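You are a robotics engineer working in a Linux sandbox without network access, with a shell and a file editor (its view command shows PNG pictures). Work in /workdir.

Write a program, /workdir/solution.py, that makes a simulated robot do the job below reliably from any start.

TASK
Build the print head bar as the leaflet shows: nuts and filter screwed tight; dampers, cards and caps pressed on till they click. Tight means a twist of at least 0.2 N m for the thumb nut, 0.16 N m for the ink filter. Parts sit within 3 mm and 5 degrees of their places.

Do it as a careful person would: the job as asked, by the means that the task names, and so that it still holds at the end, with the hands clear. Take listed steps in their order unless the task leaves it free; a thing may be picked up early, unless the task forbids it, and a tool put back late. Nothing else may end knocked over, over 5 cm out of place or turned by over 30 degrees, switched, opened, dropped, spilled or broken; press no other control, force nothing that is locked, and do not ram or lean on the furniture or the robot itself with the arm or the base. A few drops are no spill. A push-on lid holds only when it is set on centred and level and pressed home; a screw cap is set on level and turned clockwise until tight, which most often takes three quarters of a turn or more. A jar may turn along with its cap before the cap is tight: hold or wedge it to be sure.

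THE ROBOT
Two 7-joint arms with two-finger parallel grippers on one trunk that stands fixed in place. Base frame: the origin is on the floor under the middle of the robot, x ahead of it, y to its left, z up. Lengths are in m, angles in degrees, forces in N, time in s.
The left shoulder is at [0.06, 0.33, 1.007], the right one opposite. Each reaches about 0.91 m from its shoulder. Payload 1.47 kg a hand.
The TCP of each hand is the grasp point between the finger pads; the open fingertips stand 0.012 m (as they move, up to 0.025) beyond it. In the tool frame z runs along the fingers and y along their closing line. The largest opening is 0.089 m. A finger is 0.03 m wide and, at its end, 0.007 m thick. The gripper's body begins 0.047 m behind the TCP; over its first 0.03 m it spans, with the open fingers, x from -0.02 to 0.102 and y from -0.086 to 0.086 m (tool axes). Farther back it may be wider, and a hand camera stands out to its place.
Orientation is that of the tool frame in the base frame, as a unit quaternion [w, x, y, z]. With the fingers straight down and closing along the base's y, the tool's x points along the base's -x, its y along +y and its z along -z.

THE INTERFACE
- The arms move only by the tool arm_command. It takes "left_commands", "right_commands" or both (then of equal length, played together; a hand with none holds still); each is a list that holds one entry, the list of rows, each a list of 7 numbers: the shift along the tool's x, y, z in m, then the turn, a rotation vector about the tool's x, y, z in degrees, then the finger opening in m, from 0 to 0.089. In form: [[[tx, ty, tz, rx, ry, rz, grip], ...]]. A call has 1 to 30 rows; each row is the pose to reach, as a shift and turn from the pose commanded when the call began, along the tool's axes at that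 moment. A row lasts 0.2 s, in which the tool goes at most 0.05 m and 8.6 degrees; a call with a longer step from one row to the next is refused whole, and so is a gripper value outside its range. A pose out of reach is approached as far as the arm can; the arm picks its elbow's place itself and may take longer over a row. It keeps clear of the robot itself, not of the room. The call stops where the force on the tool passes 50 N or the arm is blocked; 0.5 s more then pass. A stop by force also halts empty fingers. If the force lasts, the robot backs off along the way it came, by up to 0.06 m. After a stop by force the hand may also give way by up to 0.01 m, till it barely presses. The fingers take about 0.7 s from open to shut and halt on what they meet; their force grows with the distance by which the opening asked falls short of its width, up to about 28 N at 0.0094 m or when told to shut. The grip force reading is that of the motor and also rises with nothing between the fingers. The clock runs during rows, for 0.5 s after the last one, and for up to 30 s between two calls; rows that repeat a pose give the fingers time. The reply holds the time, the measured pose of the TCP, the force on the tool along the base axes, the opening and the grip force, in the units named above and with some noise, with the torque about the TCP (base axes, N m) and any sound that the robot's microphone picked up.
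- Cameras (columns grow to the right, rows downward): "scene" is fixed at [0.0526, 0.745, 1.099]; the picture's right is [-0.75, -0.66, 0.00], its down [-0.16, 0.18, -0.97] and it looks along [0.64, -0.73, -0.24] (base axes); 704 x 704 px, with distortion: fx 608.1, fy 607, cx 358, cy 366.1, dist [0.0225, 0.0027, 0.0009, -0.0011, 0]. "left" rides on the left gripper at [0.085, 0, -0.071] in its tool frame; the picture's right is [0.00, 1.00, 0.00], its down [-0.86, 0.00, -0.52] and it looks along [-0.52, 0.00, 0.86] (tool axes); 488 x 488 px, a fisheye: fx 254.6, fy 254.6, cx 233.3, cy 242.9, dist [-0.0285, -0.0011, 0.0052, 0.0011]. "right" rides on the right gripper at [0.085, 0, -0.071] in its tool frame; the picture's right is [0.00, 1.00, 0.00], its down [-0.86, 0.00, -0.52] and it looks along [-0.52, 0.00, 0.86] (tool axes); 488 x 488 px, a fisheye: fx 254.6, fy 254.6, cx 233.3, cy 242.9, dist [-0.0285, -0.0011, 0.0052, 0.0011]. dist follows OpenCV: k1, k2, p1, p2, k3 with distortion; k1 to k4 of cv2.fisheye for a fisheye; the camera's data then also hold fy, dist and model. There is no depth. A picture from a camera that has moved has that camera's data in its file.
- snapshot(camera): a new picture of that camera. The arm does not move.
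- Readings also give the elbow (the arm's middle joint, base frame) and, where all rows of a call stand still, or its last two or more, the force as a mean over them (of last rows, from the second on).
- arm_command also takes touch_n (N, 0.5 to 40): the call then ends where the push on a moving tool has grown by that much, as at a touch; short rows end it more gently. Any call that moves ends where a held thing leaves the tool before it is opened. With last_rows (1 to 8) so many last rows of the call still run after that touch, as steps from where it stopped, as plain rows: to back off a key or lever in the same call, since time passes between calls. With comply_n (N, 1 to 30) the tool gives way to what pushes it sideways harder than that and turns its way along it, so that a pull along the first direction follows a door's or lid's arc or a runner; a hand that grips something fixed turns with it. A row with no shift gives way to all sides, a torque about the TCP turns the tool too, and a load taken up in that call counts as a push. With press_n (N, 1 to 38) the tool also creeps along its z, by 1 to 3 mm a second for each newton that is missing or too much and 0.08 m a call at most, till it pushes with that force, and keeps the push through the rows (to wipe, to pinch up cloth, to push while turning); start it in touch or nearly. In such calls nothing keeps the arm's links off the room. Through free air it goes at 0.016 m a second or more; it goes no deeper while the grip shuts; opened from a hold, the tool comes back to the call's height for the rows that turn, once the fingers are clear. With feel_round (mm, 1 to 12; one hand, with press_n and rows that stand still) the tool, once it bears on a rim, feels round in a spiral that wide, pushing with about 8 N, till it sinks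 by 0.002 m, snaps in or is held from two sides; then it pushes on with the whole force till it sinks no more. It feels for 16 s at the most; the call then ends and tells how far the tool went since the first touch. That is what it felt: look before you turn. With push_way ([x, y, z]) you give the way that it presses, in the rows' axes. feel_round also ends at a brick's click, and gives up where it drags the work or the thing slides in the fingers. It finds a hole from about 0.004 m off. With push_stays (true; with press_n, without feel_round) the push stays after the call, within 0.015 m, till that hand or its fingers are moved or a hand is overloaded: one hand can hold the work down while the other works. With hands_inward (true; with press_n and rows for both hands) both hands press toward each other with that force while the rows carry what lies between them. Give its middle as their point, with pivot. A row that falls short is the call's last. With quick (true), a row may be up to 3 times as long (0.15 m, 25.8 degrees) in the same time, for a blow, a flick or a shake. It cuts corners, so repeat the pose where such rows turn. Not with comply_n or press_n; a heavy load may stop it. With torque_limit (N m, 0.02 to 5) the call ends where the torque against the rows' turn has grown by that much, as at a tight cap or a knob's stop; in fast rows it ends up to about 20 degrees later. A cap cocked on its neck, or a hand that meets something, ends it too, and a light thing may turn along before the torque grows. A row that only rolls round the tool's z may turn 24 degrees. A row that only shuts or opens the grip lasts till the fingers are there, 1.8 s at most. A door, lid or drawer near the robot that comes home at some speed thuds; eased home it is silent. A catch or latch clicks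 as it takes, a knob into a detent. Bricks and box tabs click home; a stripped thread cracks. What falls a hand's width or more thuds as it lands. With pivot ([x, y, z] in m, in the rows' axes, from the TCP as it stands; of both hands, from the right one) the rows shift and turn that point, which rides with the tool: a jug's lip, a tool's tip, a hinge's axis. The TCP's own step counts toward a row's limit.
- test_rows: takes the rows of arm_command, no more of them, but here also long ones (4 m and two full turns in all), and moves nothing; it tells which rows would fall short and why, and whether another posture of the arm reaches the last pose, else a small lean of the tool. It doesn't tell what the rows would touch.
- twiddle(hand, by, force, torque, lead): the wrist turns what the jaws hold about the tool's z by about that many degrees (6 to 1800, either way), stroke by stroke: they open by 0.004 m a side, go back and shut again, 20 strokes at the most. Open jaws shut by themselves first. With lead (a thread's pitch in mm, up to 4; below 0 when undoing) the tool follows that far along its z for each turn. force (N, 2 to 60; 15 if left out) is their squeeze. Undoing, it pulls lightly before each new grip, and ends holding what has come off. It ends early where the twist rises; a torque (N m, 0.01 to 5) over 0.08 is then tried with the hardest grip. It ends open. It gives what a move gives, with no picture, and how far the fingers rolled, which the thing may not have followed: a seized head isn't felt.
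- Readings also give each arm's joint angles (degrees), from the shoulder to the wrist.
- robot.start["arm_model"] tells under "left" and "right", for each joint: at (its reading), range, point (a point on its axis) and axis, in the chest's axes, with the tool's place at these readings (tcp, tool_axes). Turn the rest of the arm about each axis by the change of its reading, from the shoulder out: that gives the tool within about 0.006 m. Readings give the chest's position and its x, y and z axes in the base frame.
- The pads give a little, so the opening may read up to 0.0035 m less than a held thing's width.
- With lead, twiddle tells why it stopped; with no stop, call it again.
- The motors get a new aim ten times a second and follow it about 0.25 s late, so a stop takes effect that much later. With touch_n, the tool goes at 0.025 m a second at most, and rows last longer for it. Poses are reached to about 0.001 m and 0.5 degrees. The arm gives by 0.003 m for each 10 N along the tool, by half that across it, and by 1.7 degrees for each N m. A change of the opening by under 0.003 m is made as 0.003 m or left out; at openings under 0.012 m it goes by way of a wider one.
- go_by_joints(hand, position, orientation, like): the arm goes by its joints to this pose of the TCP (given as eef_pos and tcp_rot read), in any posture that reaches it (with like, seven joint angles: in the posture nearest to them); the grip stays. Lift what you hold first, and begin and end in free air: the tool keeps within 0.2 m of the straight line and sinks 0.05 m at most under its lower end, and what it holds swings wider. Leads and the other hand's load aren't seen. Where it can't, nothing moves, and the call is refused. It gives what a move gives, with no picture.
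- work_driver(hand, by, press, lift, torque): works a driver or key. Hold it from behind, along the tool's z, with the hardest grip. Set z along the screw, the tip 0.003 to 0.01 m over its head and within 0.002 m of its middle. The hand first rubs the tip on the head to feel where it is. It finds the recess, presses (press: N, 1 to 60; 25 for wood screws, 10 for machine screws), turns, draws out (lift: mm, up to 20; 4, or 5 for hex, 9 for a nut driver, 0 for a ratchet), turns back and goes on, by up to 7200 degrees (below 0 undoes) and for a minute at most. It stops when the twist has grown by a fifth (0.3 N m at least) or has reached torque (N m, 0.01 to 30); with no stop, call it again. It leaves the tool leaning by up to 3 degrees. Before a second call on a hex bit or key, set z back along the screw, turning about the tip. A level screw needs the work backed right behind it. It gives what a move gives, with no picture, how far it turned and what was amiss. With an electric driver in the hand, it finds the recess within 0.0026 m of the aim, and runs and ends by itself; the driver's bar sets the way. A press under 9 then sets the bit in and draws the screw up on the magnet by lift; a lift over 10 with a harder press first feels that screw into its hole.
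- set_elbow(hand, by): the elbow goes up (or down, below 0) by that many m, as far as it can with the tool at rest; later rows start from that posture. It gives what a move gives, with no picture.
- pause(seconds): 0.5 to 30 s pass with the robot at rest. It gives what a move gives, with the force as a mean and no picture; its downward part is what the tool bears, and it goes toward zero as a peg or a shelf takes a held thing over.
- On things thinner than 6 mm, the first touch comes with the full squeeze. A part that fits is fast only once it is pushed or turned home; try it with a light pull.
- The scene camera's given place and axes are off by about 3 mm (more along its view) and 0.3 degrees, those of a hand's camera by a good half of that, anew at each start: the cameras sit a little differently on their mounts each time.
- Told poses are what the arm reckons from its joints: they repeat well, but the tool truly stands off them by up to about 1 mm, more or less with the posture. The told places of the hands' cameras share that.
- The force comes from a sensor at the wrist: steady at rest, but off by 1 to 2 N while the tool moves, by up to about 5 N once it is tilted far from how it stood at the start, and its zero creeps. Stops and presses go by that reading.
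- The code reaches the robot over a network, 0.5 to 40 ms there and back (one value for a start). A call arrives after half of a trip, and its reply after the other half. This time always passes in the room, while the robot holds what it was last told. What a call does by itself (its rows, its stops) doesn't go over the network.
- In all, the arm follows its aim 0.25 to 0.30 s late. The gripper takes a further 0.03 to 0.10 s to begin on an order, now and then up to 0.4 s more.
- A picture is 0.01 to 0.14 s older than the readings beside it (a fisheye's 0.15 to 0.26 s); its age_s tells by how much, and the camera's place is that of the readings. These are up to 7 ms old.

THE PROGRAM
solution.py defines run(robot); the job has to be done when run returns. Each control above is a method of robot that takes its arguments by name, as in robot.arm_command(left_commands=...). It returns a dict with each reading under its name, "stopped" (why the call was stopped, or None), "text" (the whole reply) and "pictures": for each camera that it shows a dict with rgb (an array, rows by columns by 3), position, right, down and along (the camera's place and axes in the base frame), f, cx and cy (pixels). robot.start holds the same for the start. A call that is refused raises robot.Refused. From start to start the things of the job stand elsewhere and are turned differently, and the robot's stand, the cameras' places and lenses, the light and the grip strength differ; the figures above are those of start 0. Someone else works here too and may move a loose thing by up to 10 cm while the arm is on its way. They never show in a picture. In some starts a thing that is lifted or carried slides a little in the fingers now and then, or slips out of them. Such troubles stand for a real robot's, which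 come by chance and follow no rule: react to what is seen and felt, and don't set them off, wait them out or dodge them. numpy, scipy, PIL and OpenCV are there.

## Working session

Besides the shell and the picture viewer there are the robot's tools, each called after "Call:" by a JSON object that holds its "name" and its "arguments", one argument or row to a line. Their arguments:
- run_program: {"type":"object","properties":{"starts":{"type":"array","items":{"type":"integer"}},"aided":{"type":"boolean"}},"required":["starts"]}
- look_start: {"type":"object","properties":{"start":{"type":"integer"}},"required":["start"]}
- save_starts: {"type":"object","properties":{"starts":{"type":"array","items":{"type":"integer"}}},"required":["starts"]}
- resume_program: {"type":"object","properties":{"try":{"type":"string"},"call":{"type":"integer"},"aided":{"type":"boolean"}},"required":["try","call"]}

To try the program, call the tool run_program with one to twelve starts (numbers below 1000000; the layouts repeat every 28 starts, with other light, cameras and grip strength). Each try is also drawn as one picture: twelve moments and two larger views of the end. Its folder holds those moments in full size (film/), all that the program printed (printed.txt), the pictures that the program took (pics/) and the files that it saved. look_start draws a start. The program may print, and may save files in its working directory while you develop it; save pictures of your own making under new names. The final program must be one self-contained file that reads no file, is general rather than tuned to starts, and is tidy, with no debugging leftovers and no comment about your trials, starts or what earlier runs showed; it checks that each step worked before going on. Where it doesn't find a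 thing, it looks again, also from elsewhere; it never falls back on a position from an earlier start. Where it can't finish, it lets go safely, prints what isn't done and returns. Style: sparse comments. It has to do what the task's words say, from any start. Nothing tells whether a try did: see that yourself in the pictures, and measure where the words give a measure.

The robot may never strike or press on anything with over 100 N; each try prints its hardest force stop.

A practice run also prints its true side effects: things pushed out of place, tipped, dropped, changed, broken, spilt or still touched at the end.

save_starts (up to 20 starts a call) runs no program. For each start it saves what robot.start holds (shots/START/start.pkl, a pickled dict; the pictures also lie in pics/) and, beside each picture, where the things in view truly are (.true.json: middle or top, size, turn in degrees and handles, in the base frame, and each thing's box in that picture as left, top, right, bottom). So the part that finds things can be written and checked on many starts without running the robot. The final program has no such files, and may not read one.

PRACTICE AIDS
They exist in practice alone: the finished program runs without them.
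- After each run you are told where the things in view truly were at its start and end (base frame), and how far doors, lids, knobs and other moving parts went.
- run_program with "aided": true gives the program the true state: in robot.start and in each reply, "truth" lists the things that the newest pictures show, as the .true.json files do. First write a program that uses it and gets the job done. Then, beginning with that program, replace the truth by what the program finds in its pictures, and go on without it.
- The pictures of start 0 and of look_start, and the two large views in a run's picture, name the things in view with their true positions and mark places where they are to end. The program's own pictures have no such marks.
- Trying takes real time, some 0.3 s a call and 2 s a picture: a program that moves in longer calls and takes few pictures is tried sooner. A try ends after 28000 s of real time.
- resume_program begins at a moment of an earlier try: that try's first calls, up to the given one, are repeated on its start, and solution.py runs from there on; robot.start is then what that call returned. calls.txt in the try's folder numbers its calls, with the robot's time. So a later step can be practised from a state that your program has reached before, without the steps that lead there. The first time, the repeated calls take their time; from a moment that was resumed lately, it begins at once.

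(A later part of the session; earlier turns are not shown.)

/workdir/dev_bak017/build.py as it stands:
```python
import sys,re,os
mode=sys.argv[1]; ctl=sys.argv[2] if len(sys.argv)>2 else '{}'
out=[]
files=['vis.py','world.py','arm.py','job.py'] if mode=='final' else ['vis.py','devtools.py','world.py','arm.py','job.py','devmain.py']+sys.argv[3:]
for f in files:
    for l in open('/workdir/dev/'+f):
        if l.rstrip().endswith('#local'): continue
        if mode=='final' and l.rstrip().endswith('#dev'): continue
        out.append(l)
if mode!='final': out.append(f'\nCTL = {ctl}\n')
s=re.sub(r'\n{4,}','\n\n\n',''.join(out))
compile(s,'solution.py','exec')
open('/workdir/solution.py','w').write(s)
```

View /workdir/v/m.png

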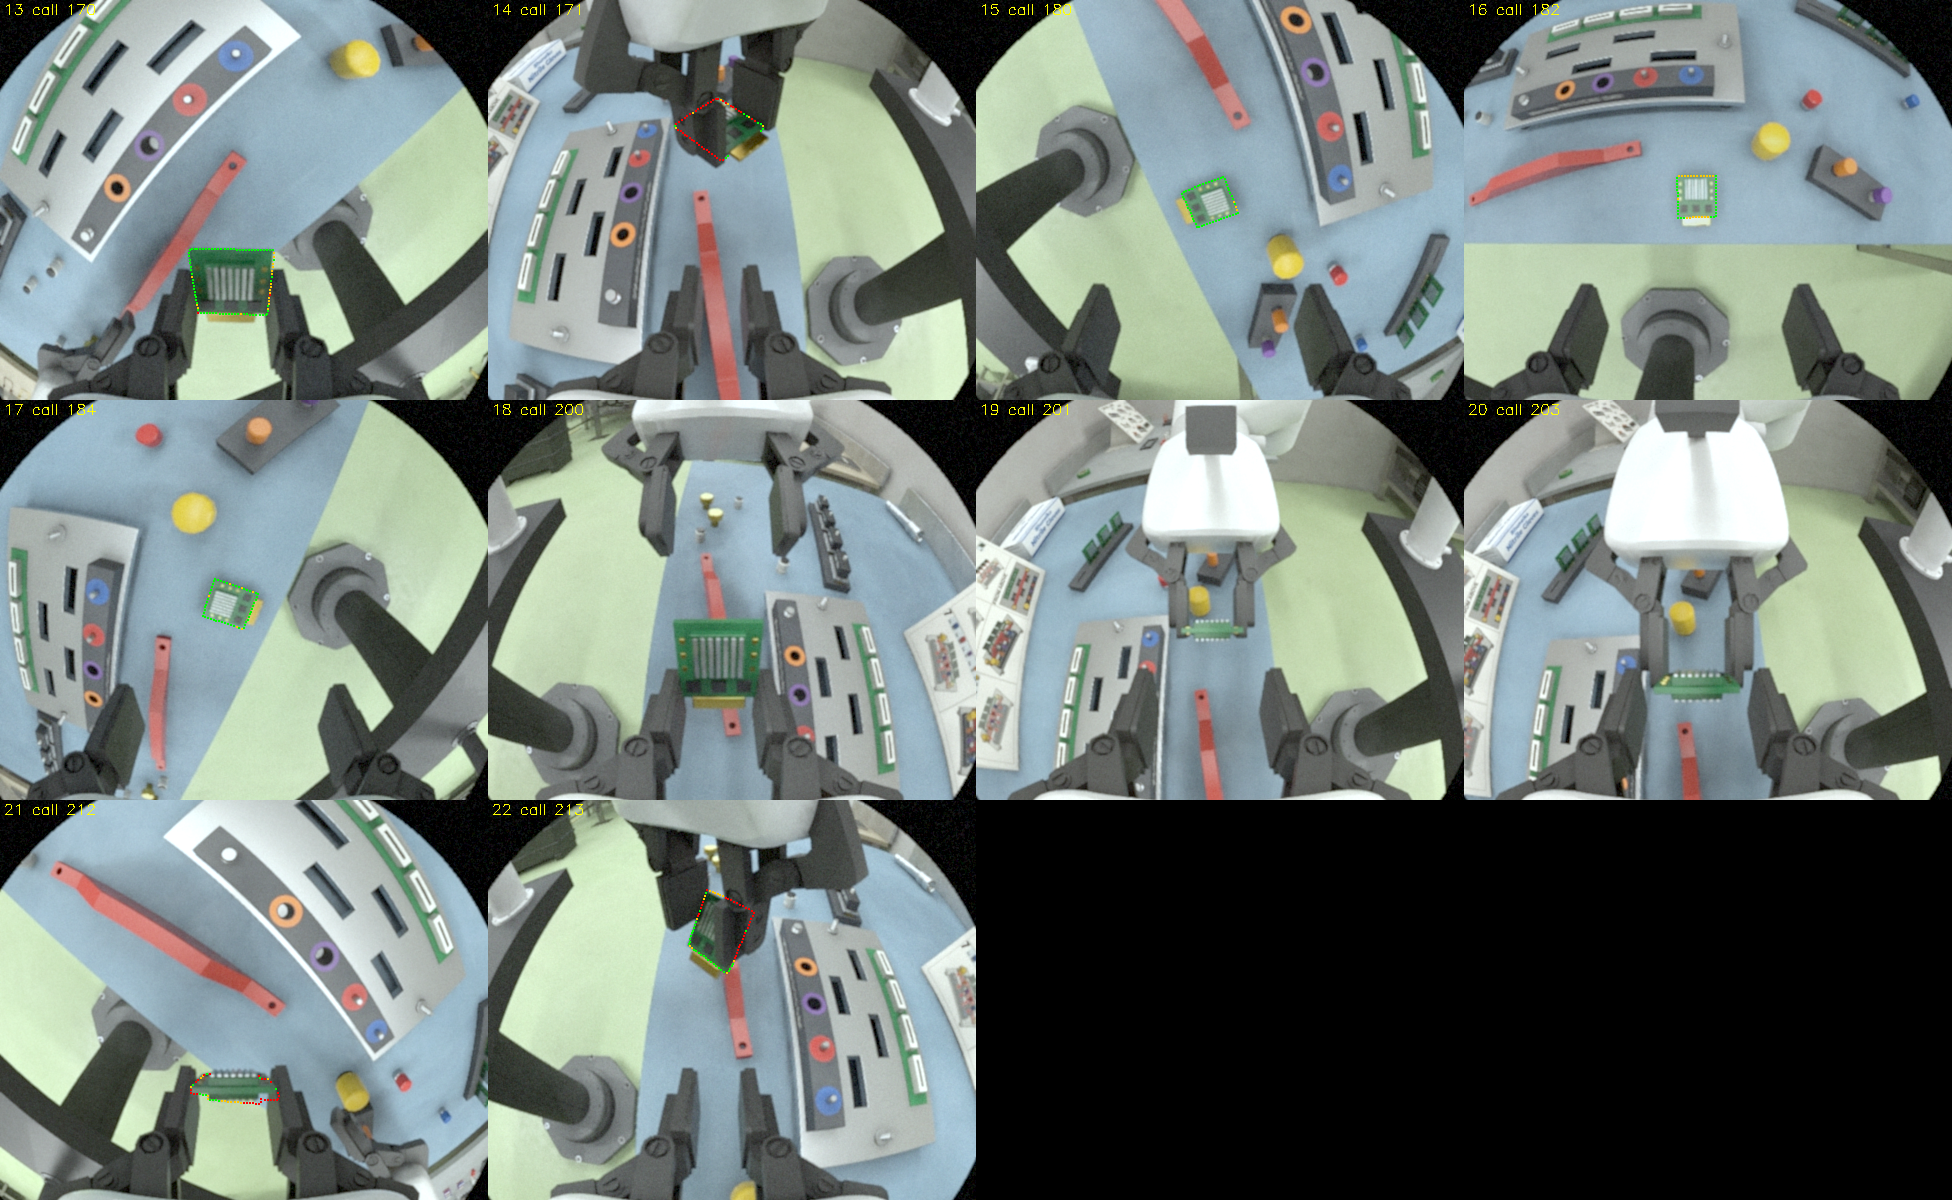

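```bash
cd /workdir/dev; wc -l vis.py world.py stray.py arm.py job.py devtools.py devmain.py; cat job.py
```

```text
  343 vis.py
  234 world.py
  115 stray.py
  136 arm.py
  645 job.py
   32 devtools.py
   50 devmain.py
 1555 total
from arm import *  #local


# ---------------------------------------------------------------- grasps

REACH = 0.632
HOVER = 0.04


class Grasp:
    """How a part is held from its top: the hand leans by `lean`, the part's axis lies `shift` toward the camera."""

    def __init__(self, kind, lean=0, shift=0.0):
        self.kind, self.lean, self.shift = kind, lean, shift
        self.hand = pose((-shift, 0, kind.grip), attitude(0, lean)) @ pose((0, 0, -fingertip(kind.width)))

    def on(self, T, heading):
        """The tool's pose on a part, turned as near to `heading` as the part's shape allows."""
        by = heading - yaw_of(T)
        return T @ flat(0, 0, 0, by if self.kind.round else 180 * round(by / 180)) @ self.hand


def usual_heading(arm, kind):
    return -90 * arm.sign if kind is BRIDGE else 0


def grasps(arm, kind, goal, built, upright=False):
    """The grasps with which an arm can bring a part to its goal, each with a cost."""
    leans, shifts = range(0, 45, 5), (0, 0.003, -0.003, 0.006, -0.006, 0.009, -0.009)
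    if upright:
        leans, shifts = (0,), (0,)
    elif kind is CARD:  # the back of a finger has to pass the next card
        leans, shifts = (30, 35, 40), (0.0055,)
    for lean in leans:
        for shift in shifts:
            grasp = Grasp(kind, lean, shift)
            there = grasp.on(goal, usual_heading(arm, kind))
            if max(arm.stretch(there), arm.stretch(raised(there, HOVER))) < REACH:
                tight = max(0.0, 0.002 - clearance(there, kind.width + 0.001, built))
                yield 0.02 * lean + 100 * abs(shift) + 2000 * tight, grasp


def home(arm, T):
    """The tool's pose when the held part has this pose, or one that is as good."""
    kind, hand = arm.load.kind, inv(arm.load.T)
    by = (usual_heading(arm, kind) - heading_of(T @ hand) + 180) % 360 - 180
    return T @ flat(0, 0, 0, by if kind.round else 180 * round(by / 180)) @ hand


def pinches(thing):
    """Ways to hold a part that lies anyhow: (cost, tool pose, width, whether the pads lie square on it)."""
    kind, skin = thing.kind, Skin(thing.kind)
    frames = [turn('z', a) for a in range(0, 360, 20 if kind.round else 90)]
    if kind is BRIDGE:
        frames = [turn('x', a) for a in range(0, 360, 90)]
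    turns = [(thing.T[:3, :3] @ F @ attitude(0, a), True) for F in frames for a in range(0, 360, 15)]
    turns += [(attitude(heading, lean), False) for heading in range(-90, 91, 15) for lean in (0, 20, 35)]
    middle = apply(thing.T, skin.middle)
    for R, square in turns:
        if R[2, 2] > -0.62 or R[2, 0] < -0.35 or abs(heading_of(R)) > 150:
            continue
        q = (apply(thing.T, skin.dense) - middle) @ R
        q = q[(np.abs(q[:, [0, 2]]) < 0.07).all(1)]
        sides = np.full((2, 141, 141), -1.0)
        for side, sign in zip(sides, (1, -1)):
            np.maximum.at(side, tuple(np.rint(q[:, [0, 2]].T * 1000).astype(int) + 70), sign * q[:, 1])
        # what each pad meets, for every mm cell in which the middle of the fingertips may be
        sides = maximum_filter1d(np.maximum.accumulate(sides, 2), 30, 1)
        width = sides.sum(0)
        shrunk = np.roll(np.minimum(np.roll(width, 3, 0), np.roll(width, -3, 0)), 2, 1)
        firm = (width > 0.008) & (width < 0.07) & (np.roll(width, -2, 1) - shrunk < 0.0012)
        margin = distance_transform_edt(firm)
        base = 4 * (1 + R[2, 2]) + 4 * abs(R[2, 1]) + 0.005 * abs(heading_of(R))
        for i, k in np.argwhere(firm[25:116:3, :110:2]) * (3, 2) + (25, 0):
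            w = round(width[i, k], 3)
            at = np.array([(i - 70) / 1000, (sides[0, i, k] - sides[1, i, k]) / 2, (k - 70) / 1000 - fingertip(w)])
            cost = base + 0.15 * max(0, 6 - margin[i, k]) + 0.01 * abs(i - 70) + (0 if square else 6 + 60 * w)
            yield cost, pose(middle + R @ at, R), w, square


def second_grasp(thing, first, width, grasp):
    """The other hand's pose, in the part's frame, to take over a part held at `first`; None if there is no room."""
    kind, first = thing.kind, inv(thing.T) @ first
    tip = 1000 * fingertip(kind.width)
    room = [box(30, 1000 * kind.width + 44, tip - 42, tip, 'pad'),
            box(28, 1000 * kind.width + 104, tip - 80, tip - 36, 'pad'), *PALM]
    along = np.degrees(np.arctan2(-first[0, 1], first[1, 1])) * kind.round
    poses = [flat(0, 0, 0, along + a) @ grasp.hand for a in (0, 180)]
    points = apply(first, hand_points(width))
    for T in sorted(poses, key=lambda T: -T[:3, 0] @ first[:3, 2]):
        if gap(points, [(room, T)]) > 0.003:
            return T
    return None


# ---------------------------------------------------------------- the job

HIGH = 0.95
SURVEY = (0.6, 0.27), (0.735, 0.31)
SEARCH = [(x, y) for x in (0.56, 0.73) for y in (-0.45, -0.27, -0.09, 0.09, 0.27, 0.45)]
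RING = sorted([(0.0013 * (a + b % 2 / 2), 0.0012 * b, 0) for a in range(-4, 5) for b in range(-2, 3)],
              key=lambda spot: np.hypot(spot[0], 1.5 * spot[1]))


def hops(seat):
    """Offsets from the aim at which to try a part: along and across the hand in m, and a turn in degrees."""
    if seat.kind is BRIDGE:
        return RING[:7] + [(0, 0, 0.5), (0, 0, -0.5)] + RING[7:13] + [(0.005, 0, 0), (-0.005, 0, 0)]
    return RING[:9 if seat.torque or seat.clicks else 19]


def tilt_of(T):
    return np.degrees(np.arccos(np.clip(T[2, 2], -1, 1)))


class Job:
    def __init__(self, robot):
        self.robot = robot
        self.arms = Arm(robot, 'left'), Arm(robot, 'right')
        self.seats, self.loose, self.racks, self.plate = leaflet(), [], [], None
        self.busy, self.lost, self.snags = None, None, []

    # ------------------------------------------------------------ what is where

    def built(self):
        return [(PLATE.solids, self.plate)] + [(s.kind.solids, self.plate @ s.T) for s in self.seats if s.filled]

    def bodies(self, but=None):
        own_rack = [(but.kind.rack, but.T)] if but and not but.stray else []
        return self.built() + self.racks + own_rack + [thing.body for thing in self.loose if thing is not but]

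    def other(self, arm):
        return self.arms[arm is self.arms[0]]

    def nearer(self, y):
        return self.busy if abs(y) < 0.04 else self.arms[int(y < 0)]

    def missing(self, kind):
        return sum(s.kind is kind and not s.filled for s in self.seats) - sum(t.kind is kind for t in self.loose)

    def scan(self, view, near=None, within=0.0, expected=None):
        """Update the list of standing things from a picture."""
        kinds = [kind for kind in PARTS if any(s.kind is kind and not s.filled for s in self.seats)]
        found = [thing for kind in kinds for thing in detect(view, kind, self.built(), self.plate, near, within)]
        fresh = []
        for thing in sorted(found, key=lambda t: -t.quality):
            awaited = thing.kind is expected and np.linalg.norm(thing.at - near) < 0.008
            if thing.quality > (0.35 if awaited else 0.6) and not any(thing.overlaps(other) for other in fresh):
                fresh.append(thing)
        for old in self.loose[:]:
            rivals = [thing for thing in fresh if thing.overlaps(old)]
            if any(old.stray or t.kind is not old.kind and t.quality < old.quality for t in rivals):
                fresh = [thing for thing in fresh if thing not in rivals]
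            elif rivals:
                self.loose.remove(old)
        self.loose += fresh
        note('  scan:', '; '.join(f'{t.kind.name} {(t.at[:2]*1000).round(1)} {yaw_of(t.T):.0f} q{t.quality:.2f}' for t in fresh))  #dev
        mark('scan', things=[(t.kind.name, t.T) for t in fresh])  #dev
        return fresh

    def overlook(self, arm, x, y):
        """A picture from high over a place on the bench."""
        self.travel(arm, pose((min(x - 0.065, 0.70), y, 0.92), attitude(0, np.interp(x, (0.6, 0.75), (10, 20)))))
        return arm.look()

    def study(self, kind, place, radius):
        """Look at a place from three sides for a part that may lie anyhow; gives the likeliest and the pictures."""
        (x, y), arm, views = place[:2], self.nearer(place[1]), []
        for back, heading, lean in ((0, 70, 0), (0.12, 0, 25), (0, -70, 0)):
            self.travel(arm, pose((np.clip(x - back, 0.46, 0.68), y, 0.885), attitude(heading, lean)), OPEN)
            views.append(arm.look())
        thing = locate(views, kind, self.bodies(), np.array([x, y, TABLE_Z + 0.03]), radius)
        note(f'! study {kind.name} at {x:.3f},{y:.3f} pics {_N.pics-3}:', (thing.at * 1000).round(), thing.T[:3, 2].round(2), f'q{thing.quality:.2f}', np.round(thing.parts, 2))  #dev
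        mark('study', 3, things=[(kind.name, thing.T)], bodies=self.bodies(), place=(x, y, radius))  #dev
        return thing, views

    def search(self, kind, near):
        """Look over the bench, beginning at `near`, till no part of this kind is missing."""
        for place in [near[:2]] + sorted(SEARCH, key=lambda spot: np.linalg.norm(spot - near[:2])):
            thing, views = self.study(kind, place, 0.13)
            middle = apply(thing.T, Skin(kind).middle)
            if thing.quality > 0.25 and middle[0] < 0.86 and np.linalg.norm(middle[:2] - place) > 0.04:
                thing, views = self.study(kind, middle, 0.04)
            standing = tilt_of(thing.T) < 8 and abs(thing.at[2] - TABLE_Z - kind.lift) < 0.003
            if thing.quality < 0.45:
                self.scan(views[1])
            elif standing:
                self.loose.append(Thing(kind, flat(*thing.at[:2], TABLE_Z + kind.lift, yaw_of(thing.T))))
            else:
                self.loose.append(thing)
            if self.missing(kind) <= 0:
                return

    def find_plate(self, arm):
        for y in (0, 0.08, -0.08):
            view = self.overlook(arm, 0.70, y)
            for found in detect(view, PLATE, [], most=1):
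                plate, shown = fit([view], PLATE.solids, found.T, [], (5, 5, 0.3, 0, 0, 1), reaches=(8, 5, 3, 2))
                note('find plate', ps(plate), shown)  #dev
                if shown > 0.3:
                    self.plate = plate
                    return
        raise Setback('the base plate is not in sight')

    def get_ready(self):
        """Find the plate, measure how each hand's camera sits, and look over the bench."""
        for arm in self.arms[::-1]:
            arm.swing_to(pose((0.60, 0.33 * arm.sign, 0.96), attitude(0, 20)))
        self.find_plate(self.arms[1])
        for arm in self.arms[::-1]:
            views = []
            for x, y, z, heading, lean, opening in ((0.63, 0, 0.90, 0, 20, OPEN), (0.66, 0.05, 0.88, -60, 15, 0.04),
                                                    (0.66, -0.02, 0.88, 60, 10, 0.065)):
                self.travel(arm, pose((x, y * arm.sign, z), attitude(heading * arm.sign, lean)), opening)
                views.append(arm.look())
            arm.mount, self.plate, shown = calibrate(views, self.plate)
            note('calibrated', ds(arm.mount), ps(self.plate), shown)  #dev
            self.scan(views[0])
            for x, y in SURVEY:
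                self.scan(self.overlook(arm, x, y * arm.sign))

    # ------------------------------------------------------------ moving about

    @staticmethod
    def rest(arm):
        return pose((0.58, 0.40 * arm.sign, 0.96), attitude(0, 15))

    @staticmethod
    def unwind(arm):
        """Go up and back to free air, and there into the usual posture."""
        x, y, z = arm.tool[:3, 3]
        free = pose((min(x, 0.6), y, max(z, HIGH)), arm.tool[:3, :3])
        arm.move(raised(arm.tool, free[2, 3] - z), free, step=0.025)
        arm.swing_to(pose(free[:3, 3], attitude(usual_heading(arm, arm.load and arm.load.kind), 10)))

    def travel(self, arm, goal, grip=None):
        """Go to a pose over whatever stands between, with the other arm out of the way."""
        if self.busy not in (None, arm):
            self.travel(self.busy, self.rest(self.busy))
        self.busy = arm
        load = apply(arm.load.T, arm.load.kind.corners) if arm.load else np.zeros((1, 3))
        points, reach = np.vstack([hand_points(0.03), load]), max(0.05, np.abs(load).max() + 0.02)
        for _ in range(2):
            line, top = np.linspace(arm.tool[:2, 3], goal[:2, 3], 40), TABLE_Z + 0.056
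            for solids, T in self.bodies() if self.plate is not None else []:
                corners = apply(T, np.vstack([s.corners for s in solids]))
                top = max(top, corners[np.linalg.norm(corners[:, None, :2] - line, axis=2).min(1) < reach, 2]
                          .max(initial=0))
            path = [raised(T, max(0.0, top + 0.013 - apply(T, points)[:, 2].min())) for T in (arm.tool, goal)]
            if abs(heading_of(arm.tool) - heading_of(goal)) > 150:
                path.insert(1, pose((path[0][:3, 3] + path[1][:3, 3]) / 2 + 0.01 * UP, attitude(0, 15)))
            if path[0][2, 3] > arm.tool[2, 3] + 0.002:
                arm.move(path[0], step=0.02, settle=0)
            arm.move(*path[1:], step=0.025 if arm.load else 0.04, grip=grip)
            if arm.is_at(path[-1]):
                break
            note('! short', apart(arm.tool, path[-1]))  #dev
            self.unwind(arm)
        else:
            raise Setback(f'the {arm.side} arm does not get there')
        if path[-1][2, 3] > goal[2, 3] + 0.002 and arm.move(goal, step=0.005, touch_n=10):
            arm.rise(0.02)
            self.snags.append(goal)
            raise Setback(f'the {arm.side} hand met something on its way down')

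    # ------------------------------------------------------------ picking up

    def hazard(self, here, opening, others):
        """The cost of a pick pose for the little room that it leaves, and for having failed there before."""
        if clearance(here, opening, [BENCH]) < 0:
            return np.inf
        snags = sum(np.linalg.norm((here - T)[:2, 3]) < 0.012 and apart(here, T)[1] < 25 for T in self.snags)
        room = clearance(here, opening, others)
        return 1000 * max(0.0, 0.004 - room) + 10 * (room < 0) + 3 * snags

    def plan(self, arm, thing, goal, upright=False):
        """The best grasp from the top that reaches both the thing and its goal: (cost, grasp, pick pose)."""
        kind, best = thing.kind, (np.inf, None, None)
        others, usual = self.bodies(but=thing), usual_heading(arm, kind)
        for base, grasp in grasps(arm, kind, goal, self.built(), upright):
            for heading in range(-75, 76, 15) if kind.round else (usual,):
                here, cost = grasp.on(thing.T, heading), base + 0.01 * abs(heading - usual)
                if cost < best[0] and arm.stretch(here) < REACH and here[2, 2] < -0.62:
                    cost += self.hazard(here, kind.width + 2 * kind.play, others)
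                    best = min(best, (cost, grasp, here), key=lambda plan: plan[0])
        return best
< truncated lines 296-355 >
...lf.lookout(arm, thing, here)
            distance, angle = apart(arm.tool, lookout)
            if attempt and distance < 0.025 and angle < 35:
                break
            self.travel(arm, lookout, kind.width + 2 * kind.play)
            thing = self.sight(arm, thing)
        thing.T = here @ inv(grasp.hand)
        self.take(arm, thing, here, kind.width, kind.play)

    # ------------------------------------------------------------ setting down

    def free_spot(self, kind, rot=None):
        """A pose for a part on a clear place in front of the plate, which both arms reach."""
        rot = turn('z', 90 * (kind is BRIDGE)) if rot is None else rot
        points = Skin(kind).points @ rot.T
        foot = -points.mean(0) * (1, 1, 0) + UP * (TABLE_Z - (kind.corners @ rot[2]).min())
        spots = [foot + (x, y, 0) for x in (0.55, 0.525) for y in (0, 0.03, -0.03, 0.06, -0.06, 0.09, -0.09)]
        return pose(max(spots, key=lambda at: min(0.04, gap(points + at, self.bodies()))), rot)

    def set_down(self, arm, goal):
        """Lower the held part on the bench and let it go."""
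        kind = arm.load.kind
        self.travel(arm, raised(goal, 0.012))
        arm.move(raised(goal, -0.008), step=0.0012, touch_n=3)
        T = arm.part
        arm.release(0.005)
        arm.rise(0.035)
        if tilt_of(T) < 5 and not kind.rack:
            self.loose.append(Thing(kind, flat(*T[:2, 3], TABLE_Z, yaw_of(T))))
        else:
            self.lost = apply(T, Skin(kind).middle)

    def put_aside(self, arm):
        """Lay the held part on a clear place, turned as it happens to be."""
        level = attitude(0, np.clip(np.degrees(np.arcsin(arm.tool[2, 0])), 0, 40))
        if tilt_of(pose(rot=level) @ arm.load.T) < 20:
            self.set_down(arm, home(arm, self.free_spot(arm.load.kind)))
        else:
            level = turn('z', usual_heading(arm, arm.load.kind)) @ level
            self.set_down(arm, self.free_spot(arm.load.kind, level @ arm.load.T[:3, :3]) @ inv(arm.load.T))

    # ------------------------------------------------------------ parts that have fallen

    def hand_over(self, giver, taker, second):
        """Pass the held part to the other hand, which takes it at the pose `second` in the part's frame."""
        kind, relative = giver.load.kind, giver.load.T @ second
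        across = giver.sign * unit(relative[:3, 2] - UP)
        up = np.array([0.2, 0, -1]) - relative[:3, 2]
        ahead = unit(np.cross(across, up))
        pair = np.array([ahead, across, np.cross(ahead, across)])
        aside = pose((0, 0.09 * giver.sign, 0))
        self.unwind(giver)
        for forward, swing in ((25, 0), (45, 0), (5, 0), (25, 25), (25, -25)):
            first = pose(rot=turn('z', swing) @ turn('y', -forward) @ pair)
            first[:3, 3] = (0.55, 0, 0.90 + 0.5 * kind.half.max()) - (first @ relative)[:3, 3]
            before = first @ relative @ pose((0, 0, -0.05))
            if taker.swing_to(inv(aside) @ before) and giver.swing_to(aside @ first):
                giver.move(first, step=0.02)
                taker.move(before, step=0.02, grip=kind.width + 0.016)
                if giver.is_at(first) and taker.is_at(before):
                    break
                taker.move(inv(aside) @ before)
                giver.move(aside @ first, step=0.02)
        else:
            raise Setback('the hands cannot meet')
        giver.look(); taker.look()  #dev
        if not taker.move(giver.part @ second, step=0.003, touch_n=6):
            taker.look()  #dev
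            taker.jaws(0)
        if abs(taker.opening + 0.0005 - kind.width) > 0.003:
            taker.jaws(kind.width + 0.016)
            taker.move(before, inv(aside) @ before, step=0.015)
            raise Setback(f'the {taker.side} hand missed the {kind.name}')
        giver.release(0.005)
        taker.hold(kind, inv(second), 0.7 * kind.width)
        back = giver.tool @ pose((0, 0, -0.05))
        giver.move(back, aside @ back, step=0.01)

    def rescue(self, thing, seat):
        """Take up a part that has fallen: into its seat if it cannot stand, else upright on a clear place."""
        kind, arm = thing.kind, self.nearer(thing.at[1])
        goal = self.plate @ seat.T if kind.rack else self.free_spot(kind)
        cost, grasp, here = self.plan(arm, thing, goal)
        if cost < 10 and tilt_of(thing.T) < 45:
            note('! direct', round(cost, 2), grasp.lean, grasp.shift)  #dev
            thing.T = here @ inv(grasp.hand)
            self.take(arm, thing, here, kind.width, kind.play)
        else:
            taker, best, others = self.other(arm), (np.inf,), self.bodies(but=thing)
            grasp = min(grasps(taker, kind, goal, self.built()), key=lambda option: option[0])[1]
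            for cost, here, width, square in sorted(pinches(thing), key=lambda option: option[0]):
                if cost < best[0] and arm.stretch(here) < REACH:
                    cost += self.hazard(here, width + 0.008, others)
                    if cost < best[0]:
                        second = second_grasp(thing, here, width, grasp) if square else None
                        cost += 5 * (second is None)
                        best = min(best, (cost, here, width, second), key=lambda plan: plan[0])
            if best[0] == np.inf:
                raise Setback(f'the {kind.name} lies out of reach')
            cost, here, width, second = best
            note('! pinch', round(cost, 2), width, 'second', second is not None, ps(here), round(heading_of(here)))  #dev
            self.take(arm, thing, here, width, 0.004)
            if second is None:
                return self.put_aside(arm)
            try:
                self.hand_over(arm, taker, second)
            finally:
                self.part_hands()
            arm = taker
        if kind.rack:
            self.inspect(arm)
            self.insert(arm, seat)
        else:
            self.set_down(arm, home(arm, goal))

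    def part_hands(self):
        """After work with both hands: the empty one to its rest, the other into the usual posture."""
        idle, self.busy = sorted(self.arms, key=lambda arm: bool(arm.load))
        idle.swing_to(self.rest(idle))
        self.unwind(self.busy)

    def inspect(self, arm):
        """Measure with both cameras how the part sits in the fingers."""
        kind, other = arm.load.kind, self.other(arm)
        self.travel(arm, pose((0.55, 0, 0.88 + 0.1 * (kind is BRIDGE)), attitude(45 * arm.sign, 0)))
        middle = apply(arm.part, Skin(kind).middle)
        near = pose(middle + (0, -0.11 * arm.sign, -0.005), attitude(90 * arm.sign, 55))
        far = pose((0, -0.08 * arm.sign, 0.03)) @ near
        other.move(far, near, step=0.03, grip=0.02)
        views = [arm.look(), other.look()]
        other.move(far, self.rest(other))
        thing = locate(views, kind, [views[0].hand, *self.bodies()], middle, 0.02, arm.part)
        note('! inspect', ds(inv(arm.part) @ thing.T), round(thing.quality, 2), np.round(thing.parts, 2))  #dev
        mark('study', 2, things=[(kind.name, thing.T)], bodies=[views[0].hand, *self.bodies()], guess=arm.part)  #dev
        if thing.quality > 0.35:
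            seen, held = inv(arm.tool) @ thing.T, arm.load.T
            z = unit(seen[:3, 2] * (1, 0, 1))
            rot = np.array([np.cross(held[:3, 1], z), held[:3, 1], z]).T
            arm.load.T = pose(apply(seen, Skin(kind).middle) * (1, 0, 1) - rot @ Skin(kind).middle, rot)

    # ------------------------------------------------------------ putting in

    def aim(self, arm, seat):
        """Go over the seat and look at the plate; gives the tool's pose when the part is home."""
        kind = seat.kind
        for _ in range(2):
            self.travel(arm, raised(home(arm, self.plate @ seat.T), max(0.024, seat.rim + 0.008)))
            plate, shown = fit([arm.look()], PLATE.solids, self.plate, [(kind.solids, arm.part), *self.built()[1:]],
                               (2, 2, 0.3, 0, 0, 0.5), seat.T[:3, 3], (8, 5, 3, 2))
            note('plate', ds(inv(self.plate @ seat.T) @ plate @ seat.T), shown)  #dev
            mark('aim', things=[(kind.name, arm.part), (PLATE.name, plate)])  #dev
            if shown > 0.4:
                self.plate = plate
                break
            self.find_plate(arm)
        return home(arm, self.plate @ seat.T)

    @staticmethod
    def press(arm, zero):
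        """Press straight down, step by step, till the part clicks or the force is too much."""
        start, asked = arm.tool[:3, 3], np.zeros(3)
        outward = unit((start - SHOULDER[arm.side]) * (1, 1, 0))
        for _ in range(12):
            force = arm.force - zero
            if arm.clicked or force[2] > 22:
                break
            shift = 0.00006 * force * (1, 1, 0) - 0.003 * UP - 0.0004 * outward
            arm.nudge(shift, 2)
            asked += shift
        note('pressed', arm.clicked, (arm.force - zero).round(1), ((arm.tool[:3, 3] - start) * 1000).round(1))  #dev
        arm.nudge(arm.tool[:3, 3] - start - asked, 4)
        return arm.clicked

    def beside(self, seat):
        """The way in which a finger has to keep off the neighbouring card, if there is one."""
        return -self.plate[:3, 1] * (seat.kind is CARD and any(s.filled for s in self.seats if s.kind is CARD))

    def feel_in(self, arm, seat):
        """Lower the part at spots round the aim till it goes in, and press it home if it is one that clicks."""
        goal = self.aim(arm, seat)
        ahead, height = flat(*(goal @ arm.load.T)[:3, 3], heading_of(goal)), 0.0
        zero, arm.clicked = arm.force, False
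        save_state(self, arm, seat, goal)  #dev
        clear = pose(0.001 * self.beside(seat)) @ raised(goal, seat.rim + 0.004)
        arm.move(raised(clear, arm.tool[2, 3] - clear[2, 3]), settle=0)
        arm.move(clear, step=0.004, settle=0, touch_n=6)
        for a, b, c in hops(seat):
            there = ahead @ flat(a, b, 0, c) @ inv(ahead) @ goal
            over = raised(there, max(seat.rim, height) + 0.004)
            arm.move(raised(arm.tool, max(0.0, over[2, 3] - arm.tool[2, 3])), over, step=0.004, settle=0)
            arm.move(raised(there, -0.004), step=0.0012, touch_n=6)
            height = arm.tool[2, 3] - goal[2, 3]
            note('hop', round(a * 1000, 1), round(b * 1000, 1), 'height', round(height * 1000, 1), 'at', (apply(inv(ahead), arm.part[:3, 3])[:2] * 1000).round(1))  #dev
            if height < seat.entry and (not seat.clicks or self.press(arm, zero)):
                return True
            if height > seat.rim + 0.008:
                break
        arm.rise(0.025)
        return False

    def screw(self, arm, seat):
        """Twist the part till it is tight; the jaws end open."""
        start, sunk, arm.load = arm.tool[:3, 3], 0.0, None
        arm.nudge(-0.001 * UP)
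        for _ in range(5):
            reply = arm.read(self.robot.twiddle(hand=arm.side, by=1800, force=20, torque=seat.torque, lead=1.0))
            arm.grip = arm.opening
            if 'rose to the torque' in reply['text']:
                return True
            sunk = min(sunk + 0.003, seat.entry - 0.003)
            arm.move(pose(start - sunk * UP, arm.tool[:3, :3]), step=0.003)
        return False

    def looks_seated(self, view, seat):
        T = self.plate @ seat.T
        found, shown = fit([view], seat.kind.solids, T, self.built(), (1, 1, 2, 0, 0, 0))
        alike = likeness(view, seat.kind.solids, found, self.built())
        note('seated', ds(inv(T) @ found), round(shown, 2), round(alike, 2))  #dev
        return shown > 0.3 and alike > 0.3 and apart(T, found)[0] < 0.003

    def insert(self, arm, seat):
        kind = seat.kind
        if not self.feel_in(arm, seat):
            self.inspect(arm)
            goal = home(arm, self.plate @ seat.T)
            if (arm.stretch(goal) > REACH + 0.008 or clearance(goal, kind.width, self.built()) < -0.001
                    or not self.feel_in(arm, seat)):
                raise Setback(f'the {kind.name} does not go in')
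        note('final height', round((arm.part[2, 3] - (self.plate @ seat.T)[2, 3]) * 1000, 1))  #dev
        if seat.torque:
            seat.fast = self.screw(arm, seat)
        elif self.beside(seat).any():
            arm.load, arm.grip = None, arm.opening + 0.003
            arm.nudge(0.0011 * self.beside(seat))
        else:
            arm.release(min(kind.play, 0.003))
        arm.rise(0.035)
        seat.filled = (self.looks_seated(arm.look(), seat) and seat.fast) or seat.clicks
        mark('left', things=[(kind.name, self.plate @ seat.T)])  #dev
        if seat.torque:
            self.unwind(arm)
        if not seat.filled:
            self.lost = (self.plate @ seat.T)[:3, 3]
            raise Setback(f'the {kind.name} does not seem to sit in its place')

    def sits(self, thing, seat):
        off = inv(self.plate @ seat.T) @ thing.T
        return seat.fast and np.linalg.norm(off[:3, 3]) < 0.003 and tilt_of(off) < 6

    def fill(self, seat):
        """One go at a seat: it ends filled, or a part is nearer to being ready for it."""
        kind, goal, upright = seat.kind, self.plate @ seat.T, bool(seat.torque)
        for arm in self.arms:
            if arm.load:
                self.put_aside(arm)
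        if self.lost is not None or not any(t.kind is kind for t in self.loose):
            near, self.lost = goal[:3, 3] if self.lost is None else self.lost, None
            self.search(kind, near)
        things = [t for t in self.loose if t.kind is kind]
        if not things:
            raise Setback(f'no {kind.name} is in sight')
        thing = min(things, key=lambda t: np.linalg.norm(t.at - goal[:3, 3]) - t.stray)
        if self.sits(thing, seat):
            self.loose.remove(thing)
            seat.filled = True
        elif thing.stray:
            self.rescue(thing, seat)
        else:
            nearer = self.nearer(thing.at[1])
            costs = {arm: self.plan(arm, thing, goal, upright)[0] + (arm is not nearer) for arm in self.arms}
            arm = min(costs, key=costs.get)
            if costs[arm] < 10 or kind.rack:
                self.pick(arm, thing, goal, upright)
                self.insert(arm, seat)
            else:
                spot = self.free_spot(kind)
                self.pick(nearer, thing, spot)
                self.set_down(nearer, home(nearer, spot))

    def work(self):
        for seat in self.seats:
            for _ in range(12):
                if seat.filled:
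                    break
                try:
                    begin(self, seat)  #dev
                    self.fill(seat)
                except Slip as slip:
                    note('SETBACK', slip)  #dev
                    self.lost = slip.place
                except Setback as trouble:
                    note('SETBACK', trouble)  #dev
            if not seat.filled:
                return


def run(robot):
    job = Job(robot)
    job.get_ready()
    job.work()
```

```bash
cd /workdir/dev; cat arm.py; cat devtools.py devmain.py build.py
```

```text
from stray import *  #local


# ---------------------------------------------------------------- the arms

SHOULDER = dict(left=np.array([0.06, 0.33, 1.007]), right=np.array([0.06, -0.33, 1.007]))
POSTURE = [20, 30, -15, 95, 5, 50, 0]
OPEN = 0.089


def attitude(heading, lean):
    """Fingers down, the camera toward `heading`, the fingertips leaning that way by `lean`."""
    return turn('z', heading) @ turn('y', -lean) @ np.diag([1.0, -1.0, -1.0])


def heading_of(T):
    return float(np.degrees(np.arctan2(T[0, 1], -T[1, 1])))


def raised(T, height):
    return pose(UP * height) @ T


def apart(a, b):
    """The distance in m and the angle in degrees between two poses."""
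    off = untwist(inv(a) @ b)
    return np.linalg.norm(off[:3]), np.degrees(np.linalg.norm(off[3:]))


class Setback(Exception):
    """A step did not work and is to be tried anew."""


class Slip(Setback):
    """The held part has left the fingers, at this place."""

    def __init__(self, kind, place):
        super().__init__(f'the {kind.name} slipped out of the fingers')
        self.place = place


class Arm:
    """One arm. `load` is the held part, with its pose in the tool's frame."""

    def __init__(self, robot, side):
        self.robot, self.side = robot, side
        self.sign = 1 if side == 'left' else -1
        self.mount, self.skew, self.grip = np.eye(4), np.zeros(6), OPEN
        self.load, self.span, self.clicked = None, 0.0, False
        self.read(robot.start)

    def read(self, reply):
        w, x, y, z = reply[self.side + '_tcp_rot']
        self.told = pose(reply[self.side + '_eef_pos'], Rotation.from_quat([x, y, z, w]).as_matrix())
        self.tool = self.told @ twist(self.skew)
        self.force = np.array(reply[self.side + '_ft_force'])
        self.opening = reply[self.side + '_opening']
        self.clicked |= 'snap' in reply['text']
        trace(self, reply)  #dev
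        if self.load and self.opening < self.span:
            kind, self.load = self.load.kind, None
            raise Slip(kind, self.tool[:3, 3])
        return reply

    @property
    def part(self):
        """Where the held part is."""
        return self.tool @ self.load.T

    def hold(self, kind, T, span):
        """Note a part in the hand; it counts as lost once the jaws are closer than `span`."""
        self.load, self.span = Thing(kind, T), span

    def stretch(self, T):
        """The distance from shoulder to wrist that a tool pose needs; the arm is straight at 0.648 m."""
        w = T[:3, 3] - 0.247 * T[:3, 2] - SHOULDER[self.side]
        along = w @ T[:3, 2]
        return np.hypot(along, np.linalg.norm(w - along * T[:3, 2]) - 0.076)

    def is_at(self, T):
        distance, angle = apart(self.tool, T)
        return distance < 0.005 and angle < 3

    def command(self, rows, **options):
        rows = [[*map(float, row), float(self.grip)] for row in rows]
        return self.read(self.robot.arm_command(**{self.side + '_commands': [rows]}, **options))

    def move(self, *path, step=0.04, grip=None, settle=1, **options):
        """Go through the poses of `path` in rows of at most `step` m; tells whether the call was stopped."""
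        self.grip = self.grip if grip is None else grip
        poses = [self.tool]
        for goal in path:
            here = poses[-1]
            shift, swing = goal[:3, 3] - here[:3, 3], untwist(inv(here) @ goal)[3:]
            n = int(max(np.linalg.norm(shift) / step, np.degrees(np.linalg.norm(swing)) / 8)) + 1
            poses += [pose(shift * k / n) @ here @ twist(np.r_[0, 0, 0, swing * k / n]) for k in range(1, n + 1)]
        poses += poses[-1:] * settle
        for k in range(0, len(poses) - 1, 30):
            rows = [untwist(inv(poses[k]) @ T) * (1, 1, 1, *[180 / np.pi] * 3) for T in poses[k + 1:k + 31]]
            if self.command(rows, **options)['stopped']:
                return True
        return False

    def rise(self, height, step=0.008):
        self.move(pose(height * way_in(self.tool)) @ self.tool, step=step)

    def nudge(self, shift, rows=1):
        """Shift the commanded pose, whatever the arm has given way."""
        row = np.r_[shift @ self.tool[:3, :3], 0, 0, 0]
        self.command([row * k / rows for k in range(1, rows + 1)] + [row])

    def jaws(self, opening):
        self.grip = float(np.clip(opening, 0, OPEN))
        self.command([np.zeros(6)])

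    def release(self, play):
        self.load = None
        self.jaws(self.opening + 2 * play)

    def swing_to(self, T):
        """Go by the joints, into the posture nearest to the usual one; tells whether the arm got there."""
        x, y, z, w = Rotation.from_matrix(T[:3, :3]).as_quat()
        try:
            self.read(self.robot.go_by_joints(hand=self.side, position=T[:3, 3].tolist(), orientation=[w, x, y, z],
                                              like=POSTURE))
        except self.robot.Refused as refusal:
            note('! refused', refusal)  #dev
            return False
        return self.is_at(T)

    def look(self):
        view = View(self.robot.snapshot(camera=self.side)['pictures'][self.side], self.mount, fingers(self.opening))
        self.tool = view.tool
        self.skew = 0.6 * self.skew + 0.4 * untwist(inv(self.told) @ view.tool)
        keep(self, view)  #dev
        return view
import pickle, time, os
np.set_printoptions(precision=2, suppress=True, linewidth=200)
_log = open('log.txt', 'w', buffering=1)
_views = []
class _N: calls = 0; pics = 0; clock = 0
def note(*a): print(*a, file=_log)
def _extra(r):
    keys = ('clock', 'left_', 'right_', 'chest', 'left joints', 'right joints')
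    return ' | '.join(l for l in r['text'].split('\n') if not l.startswith(keys))
def trace(arm, r):
    T = arm.tool
    _N.clock = r.get('clock', 0)
    note(f"    [{_N.calls}] t={_N.clock} {arm.side[0]} p={(T[:3,3]*1000).round(1)} F={arm.force} M={r[arm.side+'_wrist_torque']} w={arm.opening*1000:.1f} g={r[arm.side+'_gripper_force']} j={np.round(r[arm.side+'_joint angles']).astype(int)}", r['stopped'] or '', _extra(r))
def keep(arm, view):
    _views.append(dict(n=_N.pics, call=_N.calls, side=arm.side, mount=arm.mount.copy(), opening=arm.opening, told=arm.told.copy()))
    note(f'    [{_N.calls}] picture {_N.pics}')
    _N.pics += 1
    pickle.dump(_views, open('views.pkl', 'wb'))
class Counted:
    def __init__(s, robot): s._r = robot; s.start = robot.start; s.Refused = robot.Refused
    def __getattr__(s, k):
        f = getattr(s._r, k)
        def g(**kw):
            _N.calls += 1
            return f(**kw)
        return g
def ps(T): return f'{(T[:3,3]*1000).round(1)} yaw {yaw_of(T):.1f} tilt {np.degrees(np.arccos(min(1,abs(T[2,2])))):.1f}'
def ds(T): v = untwist(T); return f'{(v[:3]*1000).round(2)} {np.degrees(v[3:]).round(1)}'
def mark(view_tag, n=1, **kw):
    if 'bodies' in kw: kw['bodies'] = [([(s.corners, s.colour) for s in solids], T) for solids, T in kw['bodies']]
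    for k, v in enumerate(_views[-n:]): v.setdefault('marks', []).append((view_tag, dict(kw, n=n) if k == 0 else dict(things=kw['things'])))
    pickle.dump(_views, open('views.pkl', 'wb'))
KINDS = {k.name: k for k in PARTS}
class _Stop(Exception): pass
def _state(job):
    return dict(plate=job.plate, loose=[(t.kind.name, t.T, t.quality, t.stray) for t in job.loose], filled=[s.filled for s in job.seats],
                racks=[([k.name for k in PARTS if k.rack == r][0], T) for r, T in job.racks], lost=job.lost,
                loads=[a.load and (a.load.kind.name, a.load.T, a.span) for a in job.arms],
                arms=[(a.mount, a.skew, a.grip) for a in job.arms], busy=job.busy.side if job.busy else None)
_states = {}
def save_state(job, arm=None, seat=None, goal=None):
    _states[_N.calls] = dict(_state(job), side=arm and arm.side, seat=seat and _SEATS.index(seat), goal=goal)
    pickle.dump(_states, open('states.pkl', 'wb')); note(f'  STATE {_N.calls}')
def begin(job, seat):
    k = _SEATS.index(seat)
    note(f'==== seat {k} {seat.kind.name} t={_N.clock}'); save_state(job)
    if k >= CTL.get('until', 99) or _N.clock > CTL.get('limit', 3500): raise _Stop
def work_on(job, only):
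    for k in only:
        seat = job.seats[k]
        for _ in range(CTL.get('tries', 8)):
            if seat.filled: break
            try: begin(job, seat); job.fill(seat)
            except Slip as slip: note('SETBACK', slip); job.lost = slip.place
            except Setback as trouble: note('SETBACK', trouble)
def run(robot):
    global _SEATS
    robot = Counted(robot)
    job = Job(robot); _SEATS = list(job.seats); st = None
    try:
        if 'resume' in CTL:
            import glob
            folder, call = CTL['resume']
            st = pickle.load(open(glob.glob(f'/workdir/runs/{folder}*')[0] + '/states.pkl', 'rb'))[call]
            _N.calls = call
            job.plate = st['plate']; job.loose = [Thing(KINDS[n], *r) for n, *r in st['loose']]
            job.racks = [(KINDS[n].rack, T) for n, T in st.get('racks', [])]; job.lost = st.get('lost')
            for s, f in zip(job.seats, st['filled']): s.filled = f
            for a, (m, sk, g), load in zip(job.arms, st['arms'], st.get('loads', [None] * 2)):
                a.mount, a.skew, a.grip = m, sk, g
                if load: a.hold(KINDS[load[0]], *load[1:])
                if a.side == st['busy']: job.busy = a
                a.read(robot.pause(seconds=0.5))
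        else:
            job.get_ready()
        if 'hook' in CTL: globals()[CTL['hook']](job, st)
        if 'only' in CTL: work_on(job, CTL['only'])
        else: job.work()
    except _Stop: pass
    except Exception:
        import traceback; note(traceback.format_exc()); print(traceback.format_exc()[-600:])
    note('END', _N.clock); print('unfilled', [k for k, s in enumerate(job.seats) if not s.filled])
import sys,re,os
mode=sys.argv[1]; ctl=sys.argv[2] if len(sys.argv)>2 else '{}'
out=[]
files=['vis.py','world.py','stray.py','arm.py','job.py'] if mode=='final' else ['vis.py','devtools.py','world.py','stray.py','arm.py','job.py','devmain.py']+sys.argv[3:]
for f in files:
    for l in open('/workdir/dev/'+f):
        if l.rstrip().endswith('#local'): continue
        if mode=='final' and l.rstrip().endswith('#dev'): continue
        out.append(l)
if mode!='final': out.append(f'\nCTL = {ctl}\n')
s=re.sub(r'\n{4,}','\n\n\n',''.join(out))
compile(s,'solution.py','exec')
open('/workdir/solution.py','w').write(s)
```

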